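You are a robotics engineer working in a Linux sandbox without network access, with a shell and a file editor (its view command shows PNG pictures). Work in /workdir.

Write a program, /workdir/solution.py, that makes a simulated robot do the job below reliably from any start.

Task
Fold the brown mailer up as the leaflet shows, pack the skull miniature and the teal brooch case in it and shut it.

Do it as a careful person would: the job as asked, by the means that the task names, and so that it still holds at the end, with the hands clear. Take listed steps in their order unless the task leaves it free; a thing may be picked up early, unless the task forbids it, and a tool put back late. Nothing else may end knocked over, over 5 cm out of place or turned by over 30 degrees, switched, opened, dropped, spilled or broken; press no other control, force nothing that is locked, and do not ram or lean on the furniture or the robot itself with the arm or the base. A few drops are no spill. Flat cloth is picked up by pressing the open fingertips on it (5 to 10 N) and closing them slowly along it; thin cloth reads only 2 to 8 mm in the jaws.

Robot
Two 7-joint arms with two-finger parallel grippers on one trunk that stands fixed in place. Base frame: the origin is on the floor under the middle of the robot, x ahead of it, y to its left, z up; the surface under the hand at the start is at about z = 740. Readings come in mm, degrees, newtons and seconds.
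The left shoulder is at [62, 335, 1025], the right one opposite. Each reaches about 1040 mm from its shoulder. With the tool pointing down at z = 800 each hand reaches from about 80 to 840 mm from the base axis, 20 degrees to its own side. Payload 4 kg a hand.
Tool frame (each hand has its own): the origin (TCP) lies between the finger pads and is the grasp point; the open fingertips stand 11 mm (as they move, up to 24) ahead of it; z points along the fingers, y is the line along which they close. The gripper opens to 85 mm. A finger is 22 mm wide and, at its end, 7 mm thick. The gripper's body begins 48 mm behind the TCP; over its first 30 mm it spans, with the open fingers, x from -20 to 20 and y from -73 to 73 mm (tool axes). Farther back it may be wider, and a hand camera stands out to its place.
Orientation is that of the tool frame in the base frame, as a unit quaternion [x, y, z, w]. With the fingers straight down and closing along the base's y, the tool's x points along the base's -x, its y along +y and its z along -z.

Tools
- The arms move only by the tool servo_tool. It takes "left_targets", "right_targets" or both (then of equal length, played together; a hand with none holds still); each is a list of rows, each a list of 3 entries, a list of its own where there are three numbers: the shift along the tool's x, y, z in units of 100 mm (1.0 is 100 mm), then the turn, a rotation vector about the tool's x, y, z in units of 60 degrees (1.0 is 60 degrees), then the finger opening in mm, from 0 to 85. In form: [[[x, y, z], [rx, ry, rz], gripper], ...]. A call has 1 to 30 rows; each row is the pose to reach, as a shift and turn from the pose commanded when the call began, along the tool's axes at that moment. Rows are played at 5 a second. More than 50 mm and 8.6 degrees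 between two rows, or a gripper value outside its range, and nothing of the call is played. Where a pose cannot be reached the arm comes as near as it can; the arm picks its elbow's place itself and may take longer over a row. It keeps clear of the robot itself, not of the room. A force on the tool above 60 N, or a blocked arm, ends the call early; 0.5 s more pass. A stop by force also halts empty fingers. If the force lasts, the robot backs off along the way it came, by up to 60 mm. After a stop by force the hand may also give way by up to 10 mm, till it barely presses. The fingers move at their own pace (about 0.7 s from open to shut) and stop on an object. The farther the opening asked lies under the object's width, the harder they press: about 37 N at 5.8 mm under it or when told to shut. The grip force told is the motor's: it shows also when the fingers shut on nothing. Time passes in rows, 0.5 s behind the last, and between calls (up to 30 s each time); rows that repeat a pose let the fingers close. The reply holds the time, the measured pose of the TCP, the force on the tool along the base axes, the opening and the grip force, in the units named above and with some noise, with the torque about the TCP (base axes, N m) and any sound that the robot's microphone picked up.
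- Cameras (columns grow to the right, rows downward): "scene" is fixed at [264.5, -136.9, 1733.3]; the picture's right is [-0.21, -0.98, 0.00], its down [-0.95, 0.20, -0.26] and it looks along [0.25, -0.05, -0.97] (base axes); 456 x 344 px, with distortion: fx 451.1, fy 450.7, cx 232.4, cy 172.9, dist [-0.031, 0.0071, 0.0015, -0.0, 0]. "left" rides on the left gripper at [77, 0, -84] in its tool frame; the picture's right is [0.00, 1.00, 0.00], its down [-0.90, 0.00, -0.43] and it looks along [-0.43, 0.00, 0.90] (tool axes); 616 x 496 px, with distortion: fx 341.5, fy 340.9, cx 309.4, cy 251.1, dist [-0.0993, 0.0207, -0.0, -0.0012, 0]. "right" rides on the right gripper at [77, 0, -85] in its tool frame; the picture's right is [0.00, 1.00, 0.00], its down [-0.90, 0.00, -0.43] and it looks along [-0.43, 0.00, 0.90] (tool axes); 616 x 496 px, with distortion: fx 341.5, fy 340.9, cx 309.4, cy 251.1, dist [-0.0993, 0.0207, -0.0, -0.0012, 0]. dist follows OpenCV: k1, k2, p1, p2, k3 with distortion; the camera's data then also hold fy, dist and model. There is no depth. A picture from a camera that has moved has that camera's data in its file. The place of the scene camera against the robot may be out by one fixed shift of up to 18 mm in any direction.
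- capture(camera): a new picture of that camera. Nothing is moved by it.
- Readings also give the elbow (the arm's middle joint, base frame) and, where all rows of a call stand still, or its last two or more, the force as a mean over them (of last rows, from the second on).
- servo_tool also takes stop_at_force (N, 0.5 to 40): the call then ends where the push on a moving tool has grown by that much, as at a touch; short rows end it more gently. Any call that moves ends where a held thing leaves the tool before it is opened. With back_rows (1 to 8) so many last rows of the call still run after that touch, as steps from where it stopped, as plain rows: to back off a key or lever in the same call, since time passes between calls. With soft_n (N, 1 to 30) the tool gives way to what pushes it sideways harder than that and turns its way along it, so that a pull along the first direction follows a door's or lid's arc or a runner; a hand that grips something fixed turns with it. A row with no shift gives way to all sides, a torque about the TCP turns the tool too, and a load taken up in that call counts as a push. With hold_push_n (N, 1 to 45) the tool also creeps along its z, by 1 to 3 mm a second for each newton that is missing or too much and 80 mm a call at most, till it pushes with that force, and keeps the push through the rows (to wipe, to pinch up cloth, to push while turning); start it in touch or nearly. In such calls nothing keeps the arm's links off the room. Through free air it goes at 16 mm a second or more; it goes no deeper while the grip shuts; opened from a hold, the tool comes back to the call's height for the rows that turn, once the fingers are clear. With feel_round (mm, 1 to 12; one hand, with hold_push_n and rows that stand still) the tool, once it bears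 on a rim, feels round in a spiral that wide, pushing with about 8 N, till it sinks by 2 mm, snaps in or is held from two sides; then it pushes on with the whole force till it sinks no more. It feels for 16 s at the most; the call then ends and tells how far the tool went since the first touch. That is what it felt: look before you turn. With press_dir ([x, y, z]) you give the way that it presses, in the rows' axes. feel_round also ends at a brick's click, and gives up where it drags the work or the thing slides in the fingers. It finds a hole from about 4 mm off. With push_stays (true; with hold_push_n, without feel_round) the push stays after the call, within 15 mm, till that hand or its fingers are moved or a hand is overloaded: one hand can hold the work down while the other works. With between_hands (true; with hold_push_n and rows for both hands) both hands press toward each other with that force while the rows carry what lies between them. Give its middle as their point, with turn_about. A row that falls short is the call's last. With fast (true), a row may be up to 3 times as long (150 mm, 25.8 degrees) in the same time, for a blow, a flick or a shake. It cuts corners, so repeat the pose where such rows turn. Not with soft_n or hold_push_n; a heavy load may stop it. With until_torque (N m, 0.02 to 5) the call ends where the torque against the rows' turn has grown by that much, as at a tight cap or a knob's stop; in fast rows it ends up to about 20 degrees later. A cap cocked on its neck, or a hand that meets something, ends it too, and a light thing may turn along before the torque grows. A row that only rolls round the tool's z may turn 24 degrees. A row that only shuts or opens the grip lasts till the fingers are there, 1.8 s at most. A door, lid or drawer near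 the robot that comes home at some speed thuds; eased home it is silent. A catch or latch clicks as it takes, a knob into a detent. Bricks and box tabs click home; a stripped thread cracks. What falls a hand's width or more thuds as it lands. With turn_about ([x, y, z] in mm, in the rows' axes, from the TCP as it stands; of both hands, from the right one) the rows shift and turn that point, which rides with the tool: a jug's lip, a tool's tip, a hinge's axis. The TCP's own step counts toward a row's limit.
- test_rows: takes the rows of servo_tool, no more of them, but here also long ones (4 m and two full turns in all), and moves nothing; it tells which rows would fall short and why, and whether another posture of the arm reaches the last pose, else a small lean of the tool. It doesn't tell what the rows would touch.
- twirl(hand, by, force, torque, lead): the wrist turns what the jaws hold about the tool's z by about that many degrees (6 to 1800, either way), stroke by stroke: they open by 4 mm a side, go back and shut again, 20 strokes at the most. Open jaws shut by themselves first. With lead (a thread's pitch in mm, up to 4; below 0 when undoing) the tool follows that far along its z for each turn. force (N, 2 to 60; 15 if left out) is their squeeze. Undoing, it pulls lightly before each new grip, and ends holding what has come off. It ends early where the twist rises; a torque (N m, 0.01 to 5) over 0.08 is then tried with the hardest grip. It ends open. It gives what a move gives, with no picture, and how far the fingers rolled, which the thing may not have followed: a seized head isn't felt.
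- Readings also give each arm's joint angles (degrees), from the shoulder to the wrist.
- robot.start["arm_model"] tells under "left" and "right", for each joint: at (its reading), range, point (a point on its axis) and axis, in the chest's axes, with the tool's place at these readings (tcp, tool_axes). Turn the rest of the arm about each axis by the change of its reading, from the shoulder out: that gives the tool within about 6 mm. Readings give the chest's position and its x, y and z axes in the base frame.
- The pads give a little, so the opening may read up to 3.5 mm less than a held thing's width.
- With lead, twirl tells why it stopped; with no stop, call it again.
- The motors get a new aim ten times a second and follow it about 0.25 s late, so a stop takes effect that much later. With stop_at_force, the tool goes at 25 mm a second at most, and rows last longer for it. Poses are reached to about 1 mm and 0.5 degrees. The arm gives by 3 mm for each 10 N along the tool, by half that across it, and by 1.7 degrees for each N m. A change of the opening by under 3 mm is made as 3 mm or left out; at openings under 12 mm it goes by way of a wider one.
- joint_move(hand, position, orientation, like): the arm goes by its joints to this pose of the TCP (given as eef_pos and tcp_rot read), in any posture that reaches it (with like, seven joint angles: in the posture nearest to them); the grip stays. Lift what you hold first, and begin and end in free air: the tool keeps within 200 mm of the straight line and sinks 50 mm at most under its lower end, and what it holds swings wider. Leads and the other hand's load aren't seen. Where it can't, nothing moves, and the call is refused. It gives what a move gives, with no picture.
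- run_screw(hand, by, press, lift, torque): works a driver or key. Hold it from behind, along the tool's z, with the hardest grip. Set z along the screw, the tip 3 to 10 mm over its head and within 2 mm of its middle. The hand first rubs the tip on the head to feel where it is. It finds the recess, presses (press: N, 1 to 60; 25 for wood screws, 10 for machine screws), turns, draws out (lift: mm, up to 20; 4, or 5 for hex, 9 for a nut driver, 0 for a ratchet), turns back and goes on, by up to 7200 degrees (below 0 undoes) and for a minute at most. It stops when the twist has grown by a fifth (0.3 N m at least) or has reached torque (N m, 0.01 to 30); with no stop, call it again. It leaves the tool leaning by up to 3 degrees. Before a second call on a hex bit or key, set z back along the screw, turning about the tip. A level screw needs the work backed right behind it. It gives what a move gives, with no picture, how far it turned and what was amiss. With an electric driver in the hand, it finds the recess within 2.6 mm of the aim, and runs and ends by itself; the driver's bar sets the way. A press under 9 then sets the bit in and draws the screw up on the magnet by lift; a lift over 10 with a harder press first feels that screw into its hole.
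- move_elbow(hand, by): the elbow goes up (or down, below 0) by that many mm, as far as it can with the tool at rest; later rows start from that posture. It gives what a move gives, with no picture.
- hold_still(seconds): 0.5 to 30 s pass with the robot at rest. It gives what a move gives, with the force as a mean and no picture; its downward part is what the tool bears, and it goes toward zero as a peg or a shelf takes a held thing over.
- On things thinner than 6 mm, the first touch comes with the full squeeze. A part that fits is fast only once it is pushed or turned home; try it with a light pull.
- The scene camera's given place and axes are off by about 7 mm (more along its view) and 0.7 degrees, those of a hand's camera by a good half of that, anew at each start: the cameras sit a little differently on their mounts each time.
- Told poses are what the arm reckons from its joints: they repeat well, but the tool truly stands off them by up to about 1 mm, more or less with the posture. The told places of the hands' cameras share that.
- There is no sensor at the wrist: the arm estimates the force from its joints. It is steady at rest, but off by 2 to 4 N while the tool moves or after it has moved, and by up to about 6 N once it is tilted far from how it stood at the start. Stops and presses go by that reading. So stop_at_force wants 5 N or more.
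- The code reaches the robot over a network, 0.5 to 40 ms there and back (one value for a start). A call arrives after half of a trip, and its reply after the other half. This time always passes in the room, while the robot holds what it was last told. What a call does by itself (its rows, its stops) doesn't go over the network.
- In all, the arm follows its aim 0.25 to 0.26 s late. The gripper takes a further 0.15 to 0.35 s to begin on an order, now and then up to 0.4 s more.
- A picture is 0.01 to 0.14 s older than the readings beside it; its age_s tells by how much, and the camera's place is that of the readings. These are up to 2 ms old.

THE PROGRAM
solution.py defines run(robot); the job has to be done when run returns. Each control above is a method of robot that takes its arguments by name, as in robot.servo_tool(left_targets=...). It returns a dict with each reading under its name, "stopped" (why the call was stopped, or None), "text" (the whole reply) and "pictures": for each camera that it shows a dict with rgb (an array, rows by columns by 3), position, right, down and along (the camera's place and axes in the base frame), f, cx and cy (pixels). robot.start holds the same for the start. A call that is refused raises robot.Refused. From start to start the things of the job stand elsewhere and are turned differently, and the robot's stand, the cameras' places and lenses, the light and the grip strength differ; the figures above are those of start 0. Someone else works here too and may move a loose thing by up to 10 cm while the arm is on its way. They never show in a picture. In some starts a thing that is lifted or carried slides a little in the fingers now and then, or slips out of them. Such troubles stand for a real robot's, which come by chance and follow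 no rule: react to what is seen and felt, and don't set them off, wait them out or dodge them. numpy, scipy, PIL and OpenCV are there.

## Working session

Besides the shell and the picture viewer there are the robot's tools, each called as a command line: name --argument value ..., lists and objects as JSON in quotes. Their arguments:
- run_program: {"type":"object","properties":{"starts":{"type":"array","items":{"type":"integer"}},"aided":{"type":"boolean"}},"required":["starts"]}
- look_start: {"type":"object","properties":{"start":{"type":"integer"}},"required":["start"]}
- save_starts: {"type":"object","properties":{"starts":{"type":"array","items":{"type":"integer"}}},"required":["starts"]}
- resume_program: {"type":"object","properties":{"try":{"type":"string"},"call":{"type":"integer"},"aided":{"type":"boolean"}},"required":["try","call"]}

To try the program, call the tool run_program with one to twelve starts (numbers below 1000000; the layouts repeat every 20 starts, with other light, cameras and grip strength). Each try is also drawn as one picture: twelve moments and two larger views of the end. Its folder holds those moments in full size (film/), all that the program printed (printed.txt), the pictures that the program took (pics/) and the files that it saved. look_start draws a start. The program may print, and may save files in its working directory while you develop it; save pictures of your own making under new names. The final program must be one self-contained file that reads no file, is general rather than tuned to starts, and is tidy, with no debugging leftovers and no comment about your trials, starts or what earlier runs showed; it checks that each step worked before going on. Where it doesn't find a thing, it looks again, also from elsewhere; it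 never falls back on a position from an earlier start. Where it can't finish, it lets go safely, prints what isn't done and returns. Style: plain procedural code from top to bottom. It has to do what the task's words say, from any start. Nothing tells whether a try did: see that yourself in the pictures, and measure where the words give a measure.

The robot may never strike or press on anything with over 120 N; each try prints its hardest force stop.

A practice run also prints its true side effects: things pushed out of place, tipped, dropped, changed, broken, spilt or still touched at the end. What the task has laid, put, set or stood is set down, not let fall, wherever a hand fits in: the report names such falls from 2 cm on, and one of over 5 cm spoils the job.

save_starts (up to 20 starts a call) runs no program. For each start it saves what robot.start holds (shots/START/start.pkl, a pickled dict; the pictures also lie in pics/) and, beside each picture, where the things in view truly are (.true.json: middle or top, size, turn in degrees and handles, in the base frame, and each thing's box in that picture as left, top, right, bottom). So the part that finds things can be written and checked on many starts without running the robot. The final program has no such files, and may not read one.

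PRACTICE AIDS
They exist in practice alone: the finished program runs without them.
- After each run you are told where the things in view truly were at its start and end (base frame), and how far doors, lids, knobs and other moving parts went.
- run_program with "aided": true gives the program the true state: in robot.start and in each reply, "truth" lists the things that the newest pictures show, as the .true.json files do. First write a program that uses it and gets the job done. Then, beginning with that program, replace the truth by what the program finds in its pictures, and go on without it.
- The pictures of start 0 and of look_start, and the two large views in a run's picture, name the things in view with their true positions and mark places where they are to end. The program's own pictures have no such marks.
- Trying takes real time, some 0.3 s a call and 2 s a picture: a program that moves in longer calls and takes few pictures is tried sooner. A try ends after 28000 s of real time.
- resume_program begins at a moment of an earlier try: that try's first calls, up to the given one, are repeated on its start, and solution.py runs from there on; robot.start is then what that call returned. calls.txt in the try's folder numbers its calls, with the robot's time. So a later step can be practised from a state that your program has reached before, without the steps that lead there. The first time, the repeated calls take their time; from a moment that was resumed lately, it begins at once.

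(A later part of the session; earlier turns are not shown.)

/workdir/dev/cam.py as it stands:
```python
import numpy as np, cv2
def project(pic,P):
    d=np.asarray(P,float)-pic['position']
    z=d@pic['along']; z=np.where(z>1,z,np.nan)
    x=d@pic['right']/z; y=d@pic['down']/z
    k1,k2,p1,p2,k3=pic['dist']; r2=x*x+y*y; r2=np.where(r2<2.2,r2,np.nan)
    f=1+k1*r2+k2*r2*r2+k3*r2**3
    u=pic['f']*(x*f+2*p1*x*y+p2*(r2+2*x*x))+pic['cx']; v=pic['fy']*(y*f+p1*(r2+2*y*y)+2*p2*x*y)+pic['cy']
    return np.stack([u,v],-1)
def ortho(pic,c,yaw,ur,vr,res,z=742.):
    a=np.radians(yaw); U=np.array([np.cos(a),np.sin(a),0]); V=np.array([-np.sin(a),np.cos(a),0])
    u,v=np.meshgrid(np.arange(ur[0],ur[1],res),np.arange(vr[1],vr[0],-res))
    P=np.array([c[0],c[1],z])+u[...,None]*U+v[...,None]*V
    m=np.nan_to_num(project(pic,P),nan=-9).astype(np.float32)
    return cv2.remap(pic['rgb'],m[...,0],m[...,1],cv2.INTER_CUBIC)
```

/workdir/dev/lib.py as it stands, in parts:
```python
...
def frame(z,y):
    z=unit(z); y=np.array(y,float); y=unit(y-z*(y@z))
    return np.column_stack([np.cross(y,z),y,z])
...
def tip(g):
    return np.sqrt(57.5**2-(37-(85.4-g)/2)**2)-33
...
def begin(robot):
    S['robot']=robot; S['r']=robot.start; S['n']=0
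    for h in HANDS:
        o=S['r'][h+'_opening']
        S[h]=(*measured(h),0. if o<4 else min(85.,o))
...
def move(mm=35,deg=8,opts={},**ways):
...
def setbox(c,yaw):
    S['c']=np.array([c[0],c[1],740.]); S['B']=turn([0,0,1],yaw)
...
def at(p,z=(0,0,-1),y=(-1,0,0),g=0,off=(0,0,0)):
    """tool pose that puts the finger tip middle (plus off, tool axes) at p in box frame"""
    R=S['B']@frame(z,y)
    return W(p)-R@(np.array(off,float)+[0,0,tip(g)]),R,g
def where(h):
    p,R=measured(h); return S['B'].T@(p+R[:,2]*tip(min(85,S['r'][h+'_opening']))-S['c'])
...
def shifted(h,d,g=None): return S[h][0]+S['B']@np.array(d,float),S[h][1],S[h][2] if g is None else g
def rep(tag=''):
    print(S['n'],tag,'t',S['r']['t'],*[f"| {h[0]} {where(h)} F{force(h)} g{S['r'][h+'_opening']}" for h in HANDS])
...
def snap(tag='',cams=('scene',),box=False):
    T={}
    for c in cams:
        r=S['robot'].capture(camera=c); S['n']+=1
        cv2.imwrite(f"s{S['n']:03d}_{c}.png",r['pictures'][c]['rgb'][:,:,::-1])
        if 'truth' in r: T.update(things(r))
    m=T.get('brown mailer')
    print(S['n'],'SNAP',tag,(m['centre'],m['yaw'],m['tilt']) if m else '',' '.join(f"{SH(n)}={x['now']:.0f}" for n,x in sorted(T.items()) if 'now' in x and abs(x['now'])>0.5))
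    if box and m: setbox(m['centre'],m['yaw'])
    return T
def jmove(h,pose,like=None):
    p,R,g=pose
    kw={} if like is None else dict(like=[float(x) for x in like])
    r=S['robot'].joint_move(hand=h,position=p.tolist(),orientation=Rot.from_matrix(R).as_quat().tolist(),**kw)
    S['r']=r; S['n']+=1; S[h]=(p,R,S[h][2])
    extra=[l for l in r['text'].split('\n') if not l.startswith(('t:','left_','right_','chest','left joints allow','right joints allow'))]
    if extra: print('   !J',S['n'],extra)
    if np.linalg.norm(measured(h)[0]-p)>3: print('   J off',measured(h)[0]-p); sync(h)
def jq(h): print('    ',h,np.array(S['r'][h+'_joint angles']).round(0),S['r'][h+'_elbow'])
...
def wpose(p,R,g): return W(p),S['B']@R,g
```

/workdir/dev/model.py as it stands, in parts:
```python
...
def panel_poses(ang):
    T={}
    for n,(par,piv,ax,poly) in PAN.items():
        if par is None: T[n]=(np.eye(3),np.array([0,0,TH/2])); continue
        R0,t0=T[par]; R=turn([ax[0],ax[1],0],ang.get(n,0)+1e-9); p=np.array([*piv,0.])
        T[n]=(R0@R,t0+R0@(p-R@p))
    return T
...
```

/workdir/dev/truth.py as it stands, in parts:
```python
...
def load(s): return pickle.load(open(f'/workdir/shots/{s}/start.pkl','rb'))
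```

resume_program --try "008_start2" --call 9 --aided true

```text
start 2: the program ran to its end; ended at 142 s after 65 calls; force stops 0; side effects: art mailer lid is still touched; picture: runs/010_start2/film.png
truly, at the start (base frame, mm): brown mailer middle [530.0, 126.0, 741.0], turned -93.0 degrees; skull miniature middle [478.0, -167.0, 748.0], turned -86.0 degrees; brown mailer inside top [534.0, 126.0, 743.0], turned -93.0 degrees; teal brooch case middle [535.0, -252.0, 748.0], turned -50.0 degrees; brown mailer left outer wall middle [537.0, 238.0, 741.0], turned to -0.0 degrees (shut 90.0, open 0.0); brown mailer left front ear middle [457.0, 233.0, 741.0], turned to -0.0 degrees (shut 90.0, open 0.0); brown mailer front wall middle [450.0, 131.0, 741.0], turned to 0.0 degrees (shut 90.0, open 0.0); brown mailer left wall top middle [539.0, 271.0, 741.0], turned to -0.0 degrees (shut 90.0, open 0.0); brown mailer left back ear middle [615.0, 224.0, 741.0], turned to 0.0 degrees (shut 90.0, open 0.0); brown mailer back wall middle [611.0, 121.0, 741.0], turned to -0.0 degrees (shut 90.0, open 0.0); brown mailer left inner wall middle [541.0, 302.0, 741.0], turned to -0.0 degrees (shut 90.0, open 0.0); brown mailer right front ear middle [445.0, 28.0, 741.0], turned to -0.0 degrees (shut 90.0, open 0.0); brown mailer right outer wall middle [524.0, 14.0, 741.0], turned to -0.0 degrees (shut 90.0, open 0.0); brown mailer right back ear middle [603.0, 19.0, 741.0], turned to 0.0 degrees (shut 90.0, open 0.0); brown mailer left lid wing middle [695.0, 209.0, 741.0], turned to 0.0 degrees (shut 90.0, open 0.0); brown mailer lid middle [689.0, 117.0, 741.0], turned to -0.0 degrees (shut 90.0, open 0.0)
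truly, at the end (base frame, mm): brown mailer middle [532.0, 127.0, 742.0], turned -93.0 degrees; skull miniature middle [478.0, -167.0, 748.0], turned -86.0 degrees; brown mailer inside top [536.0, 126.0, 743.0], turned -93.0 degrees; teal brooch case middle [535.0, -252.0, 748.0], turned -50.0 degrees; brown mailer right lid wing middle [686.0, 24.0, 742.0], turned to 0.3 degrees (shut 90.0, open 0.0); brown mailer left lid wing middle [697.0, 210.0, 741.0], turned to -0.0 degrees (shut 90.0, open 0.0); brown mailer lid middle [691.0, 117.0, 741.0], turned to 0.1 degrees (shut 90.0, open 0.0); brown mailer right back ear middle [605.0, 20.0, 742.0], turned to 0.2 degrees (shut 90.0, open 0.0); brown mailer back wall middle [612.0, 122.0, 741.0], turned to -0.1 degrees (shut 90.0, open 0.0); brown mailer left back ear middle [617.0, 224.0, 742.0], turned to 0.0 degrees (shut 90.0, open 0.0); brown mailer tuck flap middle [766.0, 113.0, 742.0], turned to 0.1 degrees (shut 90.0, open 0.0); brown mailer right outer wall middle [525.0, 14.0, 742.0], turned to 0.0 degrees (shut 90.0, open 0.0); brown mailer left wall top middle [541.0, 271.0, 742.0], turned to -0.0 degrees (shut 90.0, open 0.0); brown mailer left outer wall middle [539.0, 239.0, 742.0], turned to -0.0 degrees (shut 90.0, open 0.0); brown mailer right wall top middle [523.0, -18.0, 742.0], turned to -0.0 degrees (shut 90.0, open 0.0); brown mailer left inner wall middle [543.0, 303.0, 742.0], turned to -0.0 degrees (shut 90.0, open 0.0)
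truly, parts that move: brown mailer left outer wall turns from 90 (shut) to 0 (open) degrees: -0 at the start, -0 to -0 on the way, -0 at the end; brown mailer left front ear turns from 90 (shut) to 0 (open) degrees: -0 at the start, -0 to -0 on the way, -0 at the end; brown mailer front wall turns from 90 (shut) to 0 (open) degrees: 0 at the start, 0 to 0 on the way, 0 at the end; brown mailer left wall top turns from 90 (shut) to 0 (open) degrees: -0 at the start, -0 to -0 on the way, -0 at the end; brown mailer left back ear turns from 90 (shut) to 0 (open) degrees: 0 at the start, 0 to 0 on the way, 0 at the end; brown mailer back wall turns from 90 (shut) to 0 (open) degrees: -0 at the start, -0.1 to -0 on the way, -0.1 at the end; brown mailer left inner wall turns from 90 (shut) to 0 (open) degrees: -0 at the start, -0 to -0 on the way, -0 at the end; brown mailer right front ear turns from 90 (shut) to 0 (open) degrees: -0 at the start, -0 to -0 on the way, -0 at the end
2 0 0 z0 -0.1 edge [-125.8  168.7   -0.4] in [-125.6  168.6   -0.4] [-4.2 -0.3  0.8] up [-124.4  168.6    9.8] [-3.5 -0.4 -2.7] 8 SNAP  ([531.0, 126.0, 742.0], -93.0, 0) LLW=12
3 0 0 z0 -0.4 edge [-125.9  168.6   -0.4] in [-125.6  168.6   -0.4] [-4.7  0.8  1.4] up [-124.4  168.3   10. ] [-4.2 -0.  -2.5] 15 SNAP  ([531.0, 126.0, 742.0], -93.0, 0) LLW=12
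4 0 0 z0 -0.4 edge [-129.   168.8   -0.4] in [-125.8  169.6   -0.6] [-3.  0.  1.] up [-123.4  168.9   11.1] [-0.5 -0.8 -1.9] 22 SNAP  ([531.0, 126.0, 742.0], -93.0, 0) 
3 0 -1 z0 -0.2 edge [-125.9  168.4   -0.5] in [-125.9  168.4   -0.5] [-5.3  0.   4.4] up [-124.8  168.3    8.6] [-5.4  1.2 -1.7] 29 SNAP  ([531.0, 126.0, 742.0], -93.0, 0) LLW=10
3 0 0.8 z0 -0.5 edge [-120.3  169.5    2.4] in [-116.3  169.2    2.2] [-3.6 -0.7  3.2] up [-114.7  168.5   11.3] [-0.7 -0.3 -1.6] 36 SNAP  ([531.0, 126.0, 742.0], -93.0, 0) 
3 4 0 z0 -0.2 edge [-121.7  168.7    2.3] in [-120.8  169.2    1.9] [-3.9 -1.9  4.7] up [-117.5  168.2   10.9] [ 0.3 -0.8 -1.4] 43 SNAP  ([532.0, 126.0, 742.0], -93.0, 0) 
3 -4 0 z0 -0.2 edge [-126.3  167.9   -0.3] in [-126.1  167.9   -0.3] [-5.8 -0.   1.4] up [-124.7  168.1   10.2] [-4.7 -0.1 -2.7] 50 SNAP  ([532.0, 127.0, 742.0], -93.0, 0) LLW=12
3 8 0 z0 0.0 edge [-119.8  169.8    2.3] in [-117.   170.1    2.4] [-3.7 -1.4  6.1] up [-114.3  169.1   11.7] [-0.1 -0.3 -0.9] 57 SNAP  ([532.0, 127.0, 742.0], -93.0, 0) 
6 0 0 z0 -0.4 edge [-125.9  168.9   -0.3] in [-125.3  169.    -0.5] [-8.7 -1.3  1.2] up [-123.8  168.7   10.2] [-7.7  1.6 -2. ] 64 SNAP  ([532.0, 127.0, 742.0], -93.0, 0) LLW=13
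```

```bash
cd /workdir; cat >> dev/lib.py <<'E'
def hold(h,p,z,y,g,deep=5):
    move(**{h:[at(np.array(p)+[0,0,35],z,y,g),at(np.array(p)+[0,0,9],z,y,g)]})
    move(mm=2,**{h:[at(np.array(p)+[0,0,-5],z,y,g)]},opts=dict(stop_at_force=6))
    move(mm=2,**{h:[shifted(h,(0,0,-deep))]})
def edge_lift(h,hinge,out,length,y,half,top=58,lean=3,pen=5):
    """hinge: point on the crease (box frame), out: outward direction, half: tip half thickness"""
    hinge=np.array([*hinge,0.]); out=np.array([*out,0.]); up=np.array([0,0,1.])
    z=out*np.sin(np.radians(lean))-up*np.cos(np.radians(lean))
    P=lambda r,w:at(hinge+out*(r+half)+up*w,z,y,0)
    move(**{h:[P(length+6,40),P(length+6,8)]})
    move(mm=2,**{h:[P(length+6,-6)]},opts=dict(stop_at_force=6)); w0=where(h)[2]
    move(mm=1.5,**{h:[P(length+6,w0-1.2),P(length-pen,w0-1.2)]}); rep('in')
    r=length-pen
    move(mm=2.5,**{h:[P(r*np.cos(a)+0,w0+(r+2)*np.sin(a)) for a in np.radians(np.arange(3,top+1,3))]}); rep('lift')
    return P
E
cat > solution.py <<'E'
import sys; sys.path.insert(0,'/workdir/dev')
from lib import *
from model import panel_poses
def run(robot):
    begin(robot); setbox([530,126],-93)
    move(left=[shifted('left',(0,0,0),0)]*2,right=[shifted('right',(0,0,0),0)]*2)
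    jmove('left',at((-130,168,130),(0,0,-1),(0,1,0)),[10,55,0,60,0,65,-100]); jq('left')
    hold('right',(55,165,0),(-0.25,0.2,-1),(-1,0,0),0,6); rep('hold'); jq('right')
    P=edge_lift('left',(-71.5,168.5),(-1,0),48.5,(0,1,0),11); snap()
    def wingpose(a,wa,g=0,la=0,r=26,n=0,psi=15):
        Rp,tp=panel_poses({'BW':a,'LLW':wa,'L':la})['LLW']
        R=frame(Rp@[1,-np.tan(np.radians(psi)),0],Rp@[0,0,-1]); p=Rp@[-71.5-r,164,n]+tp-R[:,2]*tip(g)
        return wpose(p,R,g)
    move(mm=5,left=[P(34,52)]); 
    move(left=[P(60,55),wingpose(0,45,30,r=85,n=-5),wingpose(0,45,30,r=60,n=-8)]); rep('free'); snap(); jq('left')
    move(mm=5,left=[wingpose(0,45,30,r=40,n=-3),wingpose(0,45,30,r=24,n=6)]); rep('around'); snap()
    move(mm=5,left=[wingpose(0,45,0,r=20)]*3); rep('pinched'); snap()
    move(right=[shifted('right',(0,0,40))])
    hold('right',(160,0,0),(0,0,-1),(-1,0,0),50); rep('hold'); jq('right')
    path=[(10,45),(20,45),(40,45),(60,40),(90,15),(110,0),(130,-10),(150,-20),(165,-25),(172,-25)]
    A_=np.array(path)
    prev=0
    for stop in (40,90,130,160,170):
        move(mm=10,left=[wingpose(a,np.interp(a,*A_.T),r=20) for a in range(prev+2,stop+1,4 if stop<170 else 2)]+[wingpose(stop,np.interp(stop,*A_.T),r=20)]); rep(f'fold {stop}'); jq('left'); snap(cams=('scene','right')); prev=stop
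    move(mm=10,left=[wingpose(a,np.interp(a,*A_.T),r=20) for a in range(166,93,-4)]); rep('back'); snap(); jq('left')
    move(left=[wingpose(94,10,40,r=20)]*3+[wingpose(94,10,40,r=80)]); rep('free'); snap(cams=('scene','left'))
E
```

```text
(no output)
```

run_program --starts '[2]' --aided true

```text
start 2: the program ran to its end; ended at 69 s after 41 calls; force stops 0; side effects: art mailer right side is still touched; art mailer right inner is still touched; picture: runs/011_start2/film.png
truly, at the start (base frame, mm): brown mailer middle [530.0, 126.0, 741.0], turned -93.0 degrees; skull miniature middle [478.0, -167.0, 748.0], turned -86.0 degrees; brown mailer inside top [534.0, 126.0, 743.0], turned -93.0 degrees; teal brooch case middle [535.0, -252.0, 748.0], turned -50.0 degrees; brown mailer left outer wall middle [537.0, 238.0, 741.0], turned to -0.0 degrees (shut 90.0, open 0.0); brown mailer left front ear middle [457.0, 233.0, 741.0], turned to -0.0 degrees (shut 90.0, open 0.0); brown mailer front wall middle [450.0, 131.0, 741.0], turned to 0.0 degrees (shut 90.0, open 0.0); brown mailer left wall top middle [539.0, 271.0, 741.0], turned to -0.0 degrees (shut 90.0, open 0.0); brown mailer left back ear middle [615.0, 224.0, 741.0], turned to 0.0 degrees (shut 90.0, open 0.0); brown mailer back wall middle [611.0, 121.0, 741.0], turned to -0.0 degrees (shut 90.0, open 0.0); brown mailer left inner wall middle [541.0, 302.0, 741.0], turned to -0.0 degrees (shut 90.0, open 0.0); brown mailer right front ear middle [445.0, 28.0, 741.0], turned to -0.0 degrees (shut 90.0, open 0.0); brown mailer right outer wall middle [524.0, 14.0, 741.0], turned to -0.0 degrees (shut 90.0, open 0.0); brown mailer right back ear middle [603.0,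 19.0, 741.0], turned to 0.0 degrees (shut 90.0, open 0.0); brown mailer left lid wing middle [695.0, 209.0, 741.0], turned to 0.0 degrees (shut 90.0, open 0.0); brown mailer lid middle [689.0, 117.0, 741.0], turned to -0.0 degrees (shut 90.0, open 0.0)
truly, at the end (base frame, mm): brown mailer middle [530.0, 121.0, 741.0], turned -93.0 degrees; skull miniature middle [478.0, -167.0, 748.0], turned -86.0 degrees; brown mailer inside top [534.0, 121.0, 743.0], turned -93.0 degrees; teal brooch case middle [535.0, -252.0, 748.0], turned -50.0 degrees; brown mailer right wall top middle [521.0, -23.0, 741.0], turned to 0.0 degrees (shut 90.0, open 0.0); brown mailer right inner wall middle [519.0, -55.0, 741.0], turned to -0.0 degrees (shut 90.0, open 0.0); brown mailer right outer wall middle [523.0, 9.0, 741.0], turned to -0.0 degrees (shut 90.0, open 0.0); brown mailer right back ear middle [603.0, 14.0, 742.0], turned to 0.0 degrees (shut 90.0, open 0.0); brown mailer right front ear middle [445.0, 24.0, 742.0], turned to 0.0 degrees (shut 90.0, open 0.0); brown mailer left inner wall middle [540.0, 297.0, 741.0], turned to 0.0 degrees (shut 90.0, open 0.0); brown mailer left wall top middle [538.0, 266.0, 742.0], turned to -0.0 degrees (shut 90.0, open 0.0); brown mailer left outer wall middle [536.0, 234.0, 741.0], turned to -0.0 degrees (shut 90.0, open 0.0); brown mailer left back ear middle [615.0, 219.0, 741.0], turned to -0.0 degrees (shut 90.0, open 0.0); press platen middle [598.0, 405.0, 761.0], turned 0.0 degrees; brown mailer right lid wing middle [684.0, 19.0, 742.0], turned to 0.0 degrees (shut 90.0, open 0.0); brown mailer left front ear middle [457.0, 228.0, 742.0], turned to -0.0 degrees (shut 90.0, open 0.0)
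truly, parts that move: brown mailer left outer wall turns from 90 (shut) to 0 (open) degrees: -0 at the start, -0 to -0 on the way, -0 at the end; brown mailer left front ear turns from 90 (shut) to 0 (open) degrees: -0 at the start, -0 to -0 on the way, -0 at the end; brown mailer front wall turns from 90 (shut) to 0 (open) degrees: 0 at the start, 0 to 0 on the way, 0 at the end; brown mailer left wall top turns from 90 (shut) to 0 (open) degrees: -0 at the start, -0 to -0 on the way, -0 at the end; brown mailer left back ear turns from 90 (shut) to 0 (open) degrees: 0 at the start, 0 to 0 on the way, -0 at the end; brown mailer back wall turns from 90 (shut) to 0 (open) degrees: -0 at the start, -0 to -0 on the way, 0 at the end; brown mailer left inner wall turns from 90 (shut) to 0 (open) degrees: -0 at the start, -0 to -0 on the way, 0 at the end; brown mailer right front ear turns from 90 (shut) to 0 (open) degrees: -0 at the start, -0 to -0 on the way, 0 at the end
s far as the arm can: row 1 (row 1: joint 4 at its end (1 is at the shoulder); short by 3.0 mm and 3.0 degrees)']
14 around t 39.2 | l [-138.   159.1   52.3] F[-0.8 -0.   1.4] g30.0 | r [ 54.5 165.1   5.4] F[-0.3 -0.5  0.7] g0.0
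15 SNAP  ([530.0, 121.0, 742.0], -93.0, 0) LLW=1
   ! 16 ['left hand out of reach, approached as far as the arm can: row 2 (row 2: joint 4 at its end (1 is at the shoulder); short by 5.0 mm and 4.0 degrees)']
16 pinched t 42.2 | l [-133.7  157.1   48.3] F[0.4 0.4 1.3] g24.0 | r [ 54.5 165.1   5.4] F[-0.4 -0.7  0.8] g0.0
17 SNAP  ([530.0, 121.0, 742.0], -93.0, 0) LLW=1
21 hold t 49.5 | l [-133.4  156.5   49.1] F[-0.   0.1  1.5] g24.0 | r [159.1   1.1   2.6] F[ 0.8 -3.9 12.1] g51.2
     right [ 14.  57. -36.  83.  38.  53. 116.] [401.9, -255.0, 1258.9]
   ! 22 ['left hand out of reach, approached as far as the arm can: row 1 (row 1: joint 4 at its end (1 is at the shoulder); short by 5.0 mm and 4.0 degrees)']
22 fold 40 t 50.9 | l [-129.   155.    46.2] F[-0.6 -1.3  0.8] g0.0 | r [159.    1.1   2.6] F[ 0.9 -3.9 12.1] g51.2
     left [  -3.   86.  -85.    6.   65.  110. -137.] [477.8, 364.1, 1060.9]
24 SNAP  ([530.0, 121.0, 741.0], -93.0, 0) LLW=1
25 fold 90 t 55.9 | l [-91.4  46.4 114.4] F[ 0.  -0.1  0.2] g0.0 | r [159.    1.1   2.6] F[ 0.7 -3.9 12.1] g51.2
     left [ -61.  106.  -93.   93.   40.   50. -109.] [246.2, 690.1, 912.0]
27 SNAP  ([530.0, 121.0, 741.0], -93.0, 0) LLW=1
28 fold 130 t 58.6 | l [-92.2 -17.6  90.2] F[ 1.4 -0.4  2.1] g0.0 | r [159.    1.1   2.6] F[ 0.7 -3.9 12. ] g51.2
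     left [ -60.  112. -100.   91.   45.   68.  -66.] [246.2, 677.0, 876.0]
30 SNAP  ([530.0, 121.0, 741.0], -93.0, 0) 
31 fold 160 t 61.0 | l [-90.6 -51.2  48.2] F[ 0.2 -0.5  0.8] g0.0 | r [159.    1.2   2.6] F[ 0.7 -3.9 12.2] g51.2
     left [-66. 109. -93. 104.  56.  59. -44.] [212.2, 699.1, 891.2]
33 SNAP  ([530.0, 121.0, 741.0], -93.0, 0) 
34 fold 170 t 62.8 | l [-90.2 -57.9  30.2] F[ 1.2 -1.2  2.1] g0.0 | r [159.    1.2   2.6] F[ 0.9 -3.8 12.3] g51.2
     left [-70. 110. -88. 109.  59.  52. -34.] [187.0, 707.9, 890.1]
36 SNAP  ([530.0, 121.0, 741.0], -93.0, 0) 
37 back t 67.2 | l [-91.5  40.1 113.2] F[ 0.7 -2.3  0.6] g0.0 | r [159.    1.2   2.6] F[ 0.7 -3.7 12.5] g51.2
38 SNAP  ([530.0, 121.0, 741.0], -93.0, 0) LLW=1
     left [-61.  98. -82.  92.  20.  48. -88.] [255.0, 699.0, 972.1]
39 free t 68.7 | l [-150.7   30.2  113. ] F[ 0.6 -1.   0.6] g40.0 | r [159.    1.2   2.6] F[ 0.9 -3.3 11.7] g51.2
41 SNAP  ([530.0, 121.0, 741.0], -93.0, 0)
```

```bash
cd /workdir; head -16 runs/011_start2/printed.txt | cut -c1-220
```

```text
     left [  8.  54.   1.  48.  -1.  78. -94.] [399.9, 290.0, 1270.1]
5 hold t 21.3 | l [-129.8  168.2  129.9] F[-0.4  0.3 -0.1] g0.0 | r [ 54.3 165.3   5.1] F[ 1.7 -2.9  7.1] g0.0
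     right [ 15.  69. -39.  56.  40.  49. 129.] [439.1, -238.0, 1182.0]
8 in t 26.6 | l [-128.5  169.5    0.2] F[-4.7  0.3  2.7] g0.0 | r [ 54.7 165.3   5.6] F[ 0.2 -0.7  0.5] g0.0
9 lift t 31.1 | l [-106.2  169.1   38.5] F[-0.7 -0.1 -1.5] g0.0 | r [ 54.5 165.1   5.4] F[-0.4 -0.6  0.7] g0.0
10 SNAP  ([530.0, 121.0, 742.0], -93.0, 0) LLW=1
   ! 12 ['left hand out of reach, approached as far as the arm can: row 7 (row 7: joint 4 at its end (1 is at the shoulder); short by 3.0 mm and 8.0 degrees)']
12 free t 37.9 | l [-140.2  160.8   53.6] F[-0.1 -0.4  1. ] g16.0 | r [ 54.5 165.1   5.4] F[-0.4 -0.7  0.6] g0.0
13 SNAP  ([530.0, 121.0, 742.0], -93.0, 0) LLW=1
     left [   0.   84.  -74.    2.   61.  111. -125.] [478.0, 339.8, 1072.1]
   ! 14 ['left hand out of reach, approached as far as the arm can: row 1 (row 1: joint 4 at its end (1 is at the shoulder); short by 3.0 mm and 3.0 degrees)']
14 around t 39.2 | l [-138.   159.1   52.3] F[-0.8 -0.   1.4] g30.0 | r [ 54.5 165.1   5.4] F[-0.3 -0.5  0.7] g0.0
15 SNAP  ([530.0, 121.0, 742.0], -93.0, 0) LLW=1
   ! 16 ['left hand out of reach, approached as far as the arm can: row 2 (row 2: joint 4 at its end (1 is at the shoulder); short by 5.0 mm and 4.0 degrees)']
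16 pinched t 42.2 | l [-133.7  157.1   48.3] F[0.4 0.4 1.3] g24.0 | r [ 54.5 165.1   5.4] F[-0.4 -0.7  0.8] g0.0
17 SNAP  ([530.0, 121.0, 742.0], -93.0, 0) LLW=1
```

```bash
cd /workdir; python3 - <<'E'
import sys; sys.path.insert(0,'dev')
from cam import *; from truth import *
o=[]
for s in (2,7,14,15,10,12):
    d=load(s)['pictures']; ims=[]
    for c in('left','right'):
        ims.append(ortho(d[c],[0,0],-90,(-560,640),(330,930),2.0,740))
    yy=-(np.arange(600)*2-560); split=(d['left']['position'][1]+d['right']['position'][1])/2
    im=np.where((yy>split)[None,:,None],ims[0],ims[1])[:,:,::-1].copy()
    for y in range(-600,600,100):
        x=int((-y+560)/2); cv2.line(im,(x,290),(x,300),(0,255,255)); cv2.putText(im,str(y),(x-12,288),0,0.35,(0,255,255))
    for x in range(400,930,100):
        y=int((930-x)/2); cv2.line(im,(0,y),(8,y),(0,255,255)); cv2.putText(im,str(x),(10,y+4),0,0.35,(0,255,255))
    cv2.putText(im,str(s),(50,20),0,0.7,(0,255,255),2)
    o.append(im)
cv2.imwrite('view/o.png',np.vstack([np.hstack(o[i:i+2]) for i in (0,2,4)]))
E
```

```text
(no output)
```

View /workdir/view/o.png

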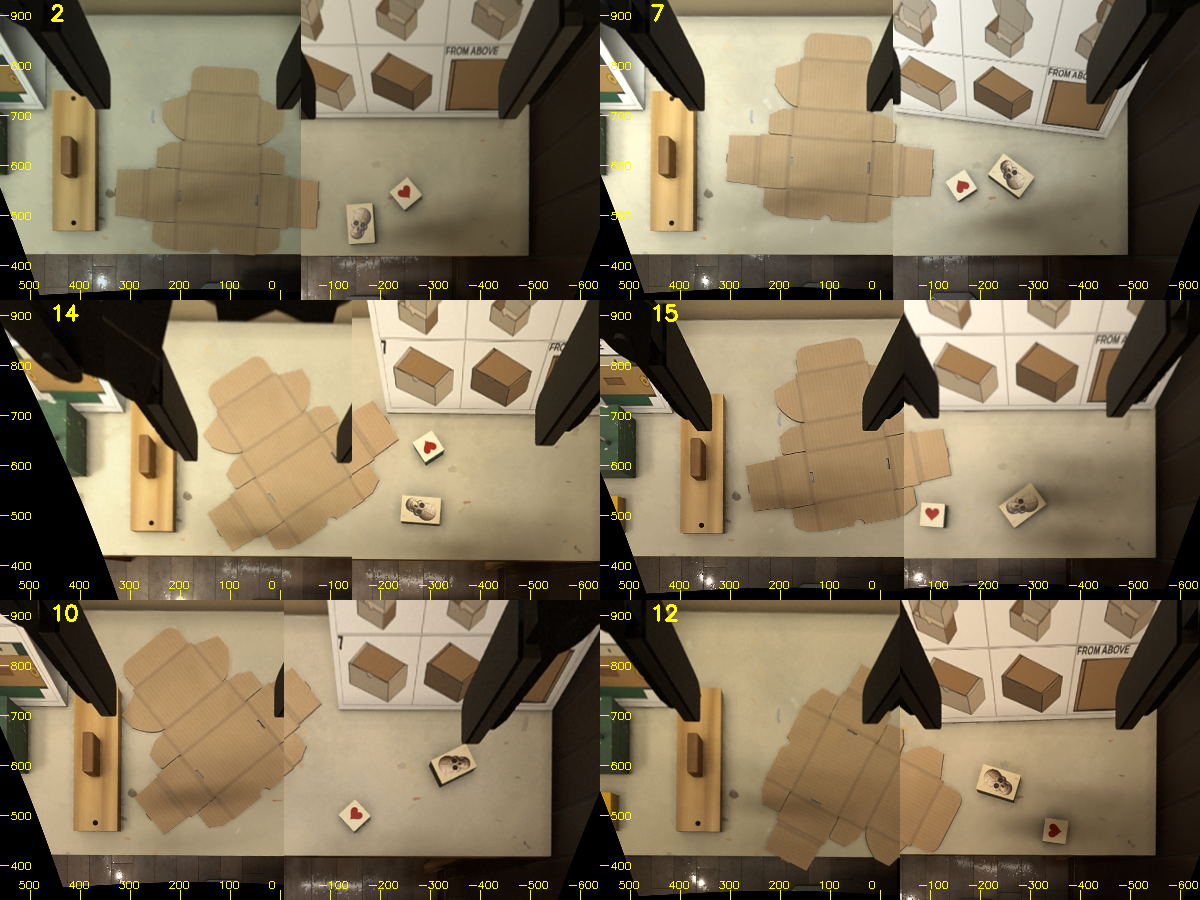

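```bash
cd /workdir; ls; ls dev runs; cat dev/lib.py
```

```text
dev
pics
runs
shots
solution.py
start0
view
dev:
__pycache__
base.py
cam.py
lib.py
model.py
mont.py
sheet.py
t1.py
truth.py

runs:
002_start0
003_start2
004_start2
005_start2
006_start2
007_start2
008_start2
009_start2
010_start2
011_start2
import numpy as np, cv2, pickle, os, sys
from scipy.spatial.transform import Rotation as Rot
np.set_printoptions(precision=1,suppress=True,linewidth=200)
S={}
HANDS=('left','right')
def unit(v):
    v=np.array(v,float); return v/np.linalg.norm(v)
def frame(z,y):
    z=unit(z); y=np.array(y,float); y=unit(y-z*(y@z))
    return np.column_stack([np.cross(y,z),y,z])
def turn(axis,deg): return Rot.from_rotvec(unit(axis)*deg,degrees=True).as_matrix()
def tip(g):
    return np.sqrt(57.5**2-(37-(85.4-g)/2)**2)-33
def measured(h):
    r=S['r']; return np.array(r[h+'_eef_pos'],float), Rot.from_quat(r[h+'_tcp_rot']).as_matrix()
def begin(robot):
    S['robot']=robot; S['r']=robot.start; S['n']=0
    for h in HANDS:
        o=S['r'][h+'_opening']
        S[h]=(*measured(h),0. if o<4 else min(85.,o))
def sync(h): S[h]=(*measured(h),S[h][2])
def play(paths,**kw):
    args={}
    for h,ps in paths.items():
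        p0,R0,_=S[h]
        args[h+'_targets']=[[(R0.T@(p-p0)/100).tolist(),(Rot.from_matrix(R0.T@R).as_rotvec(degrees=True)/60).tolist(),float(g)] for p,R,g in ps]
    r=S['robot'].servo_tool(**args,**kw); S['r']=r; S['n']+=1
    extra=[l for l in r['text'].split('\n') if not l.startswith(('t:','left_','right_','chest','left joints allow','right joints allow'))]
    extra=[l for l in extra if 'changed by as much' not in l]
    if extra: print('   !',S['n'],[l[:230] for l in extra])
    for h,ps in paths.items():
        S[h]=ps[-1]
        if r['stopped'] or 'hold_push_n' in kw or 'soft_n' in kw or any('out of reach' in l for l in extra): sync(h)
    return r
def steps(a,b,mm,deg):
    w=Rot.from_matrix(a[1].T@b[1]).as_rotvec(degrees=True)
    return max(1,int(np.ceil(max(np.linalg.norm(b[0]-a[0])/mm,np.linalg.norm(w)/deg))))
def between(a,b,f):
    w=Rot.from_matrix(a[1].T@b[1]).as_rotvec()
    return a[0]+(b[0]-a[0])*f, a[1]@Rot.from_rotvec(w*f).as_matrix(), (a[2]+(b[2]-a[2])*f)
def move(mm=35,deg=8,opts={},**ways):
    last={h:S[h] for h in ways}; rows={h:[] for h in ways}
    for i in range(max(len(w) for w in ways.values())):
        nxt={h:w[min(i,len(w)-1)] for h,w in ways.items()}
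        n=max(steps(last[h],nxt[h],mm,deg) for h in ways)
        for h in ways: rows[h]+=[between(last[h],nxt[h],(k+1)/n) for k in range(n)]
        last=nxt
    N=len(next(iter(rows.values()))); i=0
    while i<N:
        j=min(N,i+30)
        for h in ways:
            for k in range(i,j):
                if Rot.from_matrix(S[h][1].T@rows[h][k][1]).magnitude()>2.8: j=k; break
        r=play({h:rows[h][i:j] for h in ways},**opts); i=j
        if r['stopped']: break
    return r
def setbox(c,yaw):
    S['c']=np.array([c[0],c[1],740.]); S['B']=turn([0,0,1],yaw)
def W(p): return S['c']+S['B']@np.array(p,float)
def at(p,z=(0,0,-1),y=(-1,0,0),g=0,off=(0,0,0)):
    """tool pose that puts the finger tip middle (plus off, tool axes) at p in box frame"""
    R=S['B']@frame(z,y)
    return W(p)-R@(np.array(off,float)+[0,0,tip(g)]),R,g
def where(h):
    p,R=measured(h); return S['B'].T@(p+R[:,2]*tip(min(85,S['r'][h+'_opening']))-S['c'])
def force(h): return S['B'].T@np.array(S['r'][h+'_contact_force'])
def shifted(h,d,g=None): return S[h][0]+S['B']@np.array(d,float),S[h][1],S[h][2] if g is None else g
def rep(tag=''):
    print(S['n'],tag,'t',S['r']['t'],*[f"| {h[0]} {where(h)} F{force(h)} g{S['r'][h+'_opening']}" for h in HANDS])
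def things(r):
    t=r['truth']; t=t['things'] if isinstance(t,dict) else t
    return {x['name'].replace('brown mailer ',''):x for x in t}
SH=lambda n:''.join(w[0] for w in n.split()).upper()
def snap(tag='',cams=('scene',),box=False):
    T={}
    for c in cams:
        r=S['robot'].capture(camera=c); S['n']+=1
        cv2.imwrite(f"s{S['n']:03d}_{c}.png",r['pictures'][c]['rgb'][:,:,::-1])
        if 'truth' in r: T.update(things(r))
    m=T.get('brown mailer')
    print(S['n'],'SNAP',tag,(m['centre'],m['yaw'],m['tilt']) if m else '',' '.join(f"{SH(n)}={x['now']:.0f}" for n,x in sorted(T.items()) if 'now' in x and abs(x['now'])>0.5))
    if box and m: setbox(m['centre'],m['yaw'])
    return T
def jmove(h,pose,like=None):
    p,R,g=pose
    kw={} if like is None else dict(like=[float(x) for x in like])
    r=S['robot'].joint_move(hand=h,position=p.tolist(),orientation=Rot.from_matrix(R).as_quat().tolist(),**kw)
    S['r']=r; S['n']+=1; S[h]=(p,R,S[h][2])
    extra=[l for l in r['text'].split('\n') if not l.startswith(('t:','left_','right_','chest','left joints allow','right joints allow'))]
    if extra: print('   !J',S['n'],extra)
    if np.linalg.norm(measured(h)[0]-p)>3: print('   J off',measured(h)[0]-p); sync(h)
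def jq(h): print('    ',h,np.array(S['r'][h+'_joint angles']).round(0),S['r'][h+'_elbow'])
def hold(h,p,z,y,g,n=15):
    move(**{h:[at(np.array(p)+[0,0,35],z,y,g),at(np.array(p)+[0,0,9],z,y,g)]})
    move(mm=2,**{h:[at(np.array(p)+[0,0,-5],z,y,g)]},opts=dict(stop_at_force=6))
    move(**{h:[S[h]]*6},opts=dict(hold_push_n=n,push_stays=True,press_dir=(S[h][1].T@[0,0,-1.]).tolist()))
def wpose(p,R,g): return W(p),S['B']@R,g
def hold(h,p,z,y,g,deep=5):
    move(**{h:[at(np.array(p)+[0,0,35],z,y,g),at(np.array(p)+[0,0,9],z,y,g)]})
    move(mm=2,**{h:[at(np.array(p)+[0,0,-5],z,y,g)]},opts=dict(stop_at_force=6))
    move(mm=2,**{h:[shifted(h,(0,0,-deep))]})
def edge_lift(h,hinge,out,length,y,half,top=58,lean=3,pen=5):
    """hinge: point on the crease (box frame), out: outward direction, half: tip half thickness"""
    hinge=np.array([*hinge,0.]); out=np.array([*out,0.]); up=np.array([0,0,1.])
    z=out*np.sin(np.radians(lean))-up*np.cos(np.radians(lean))
    P=lambda r,w:at(hinge+out*(r+half)+up*w,z,y,0)
    move(**{h:[P(length+6,40),P(length+6,8)]})
    move(mm=2,**{h:[P(length+6,-6)]},opts=dict(stop_at_force=6)); w0=where(h)[2]
    move(mm=1.5,**{h:[P(length+6,w0-1.2),P(length-pen,w0-1.2)]}); rep('in')
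    r=length-pen
    move(mm=2.5,**{h:[P(r*np.cos(a)+0,w0+(r+2)*np.sin(a)) for a in np.radians(np.arange(3,top+1,3))]}); rep('lift')
    return P
```

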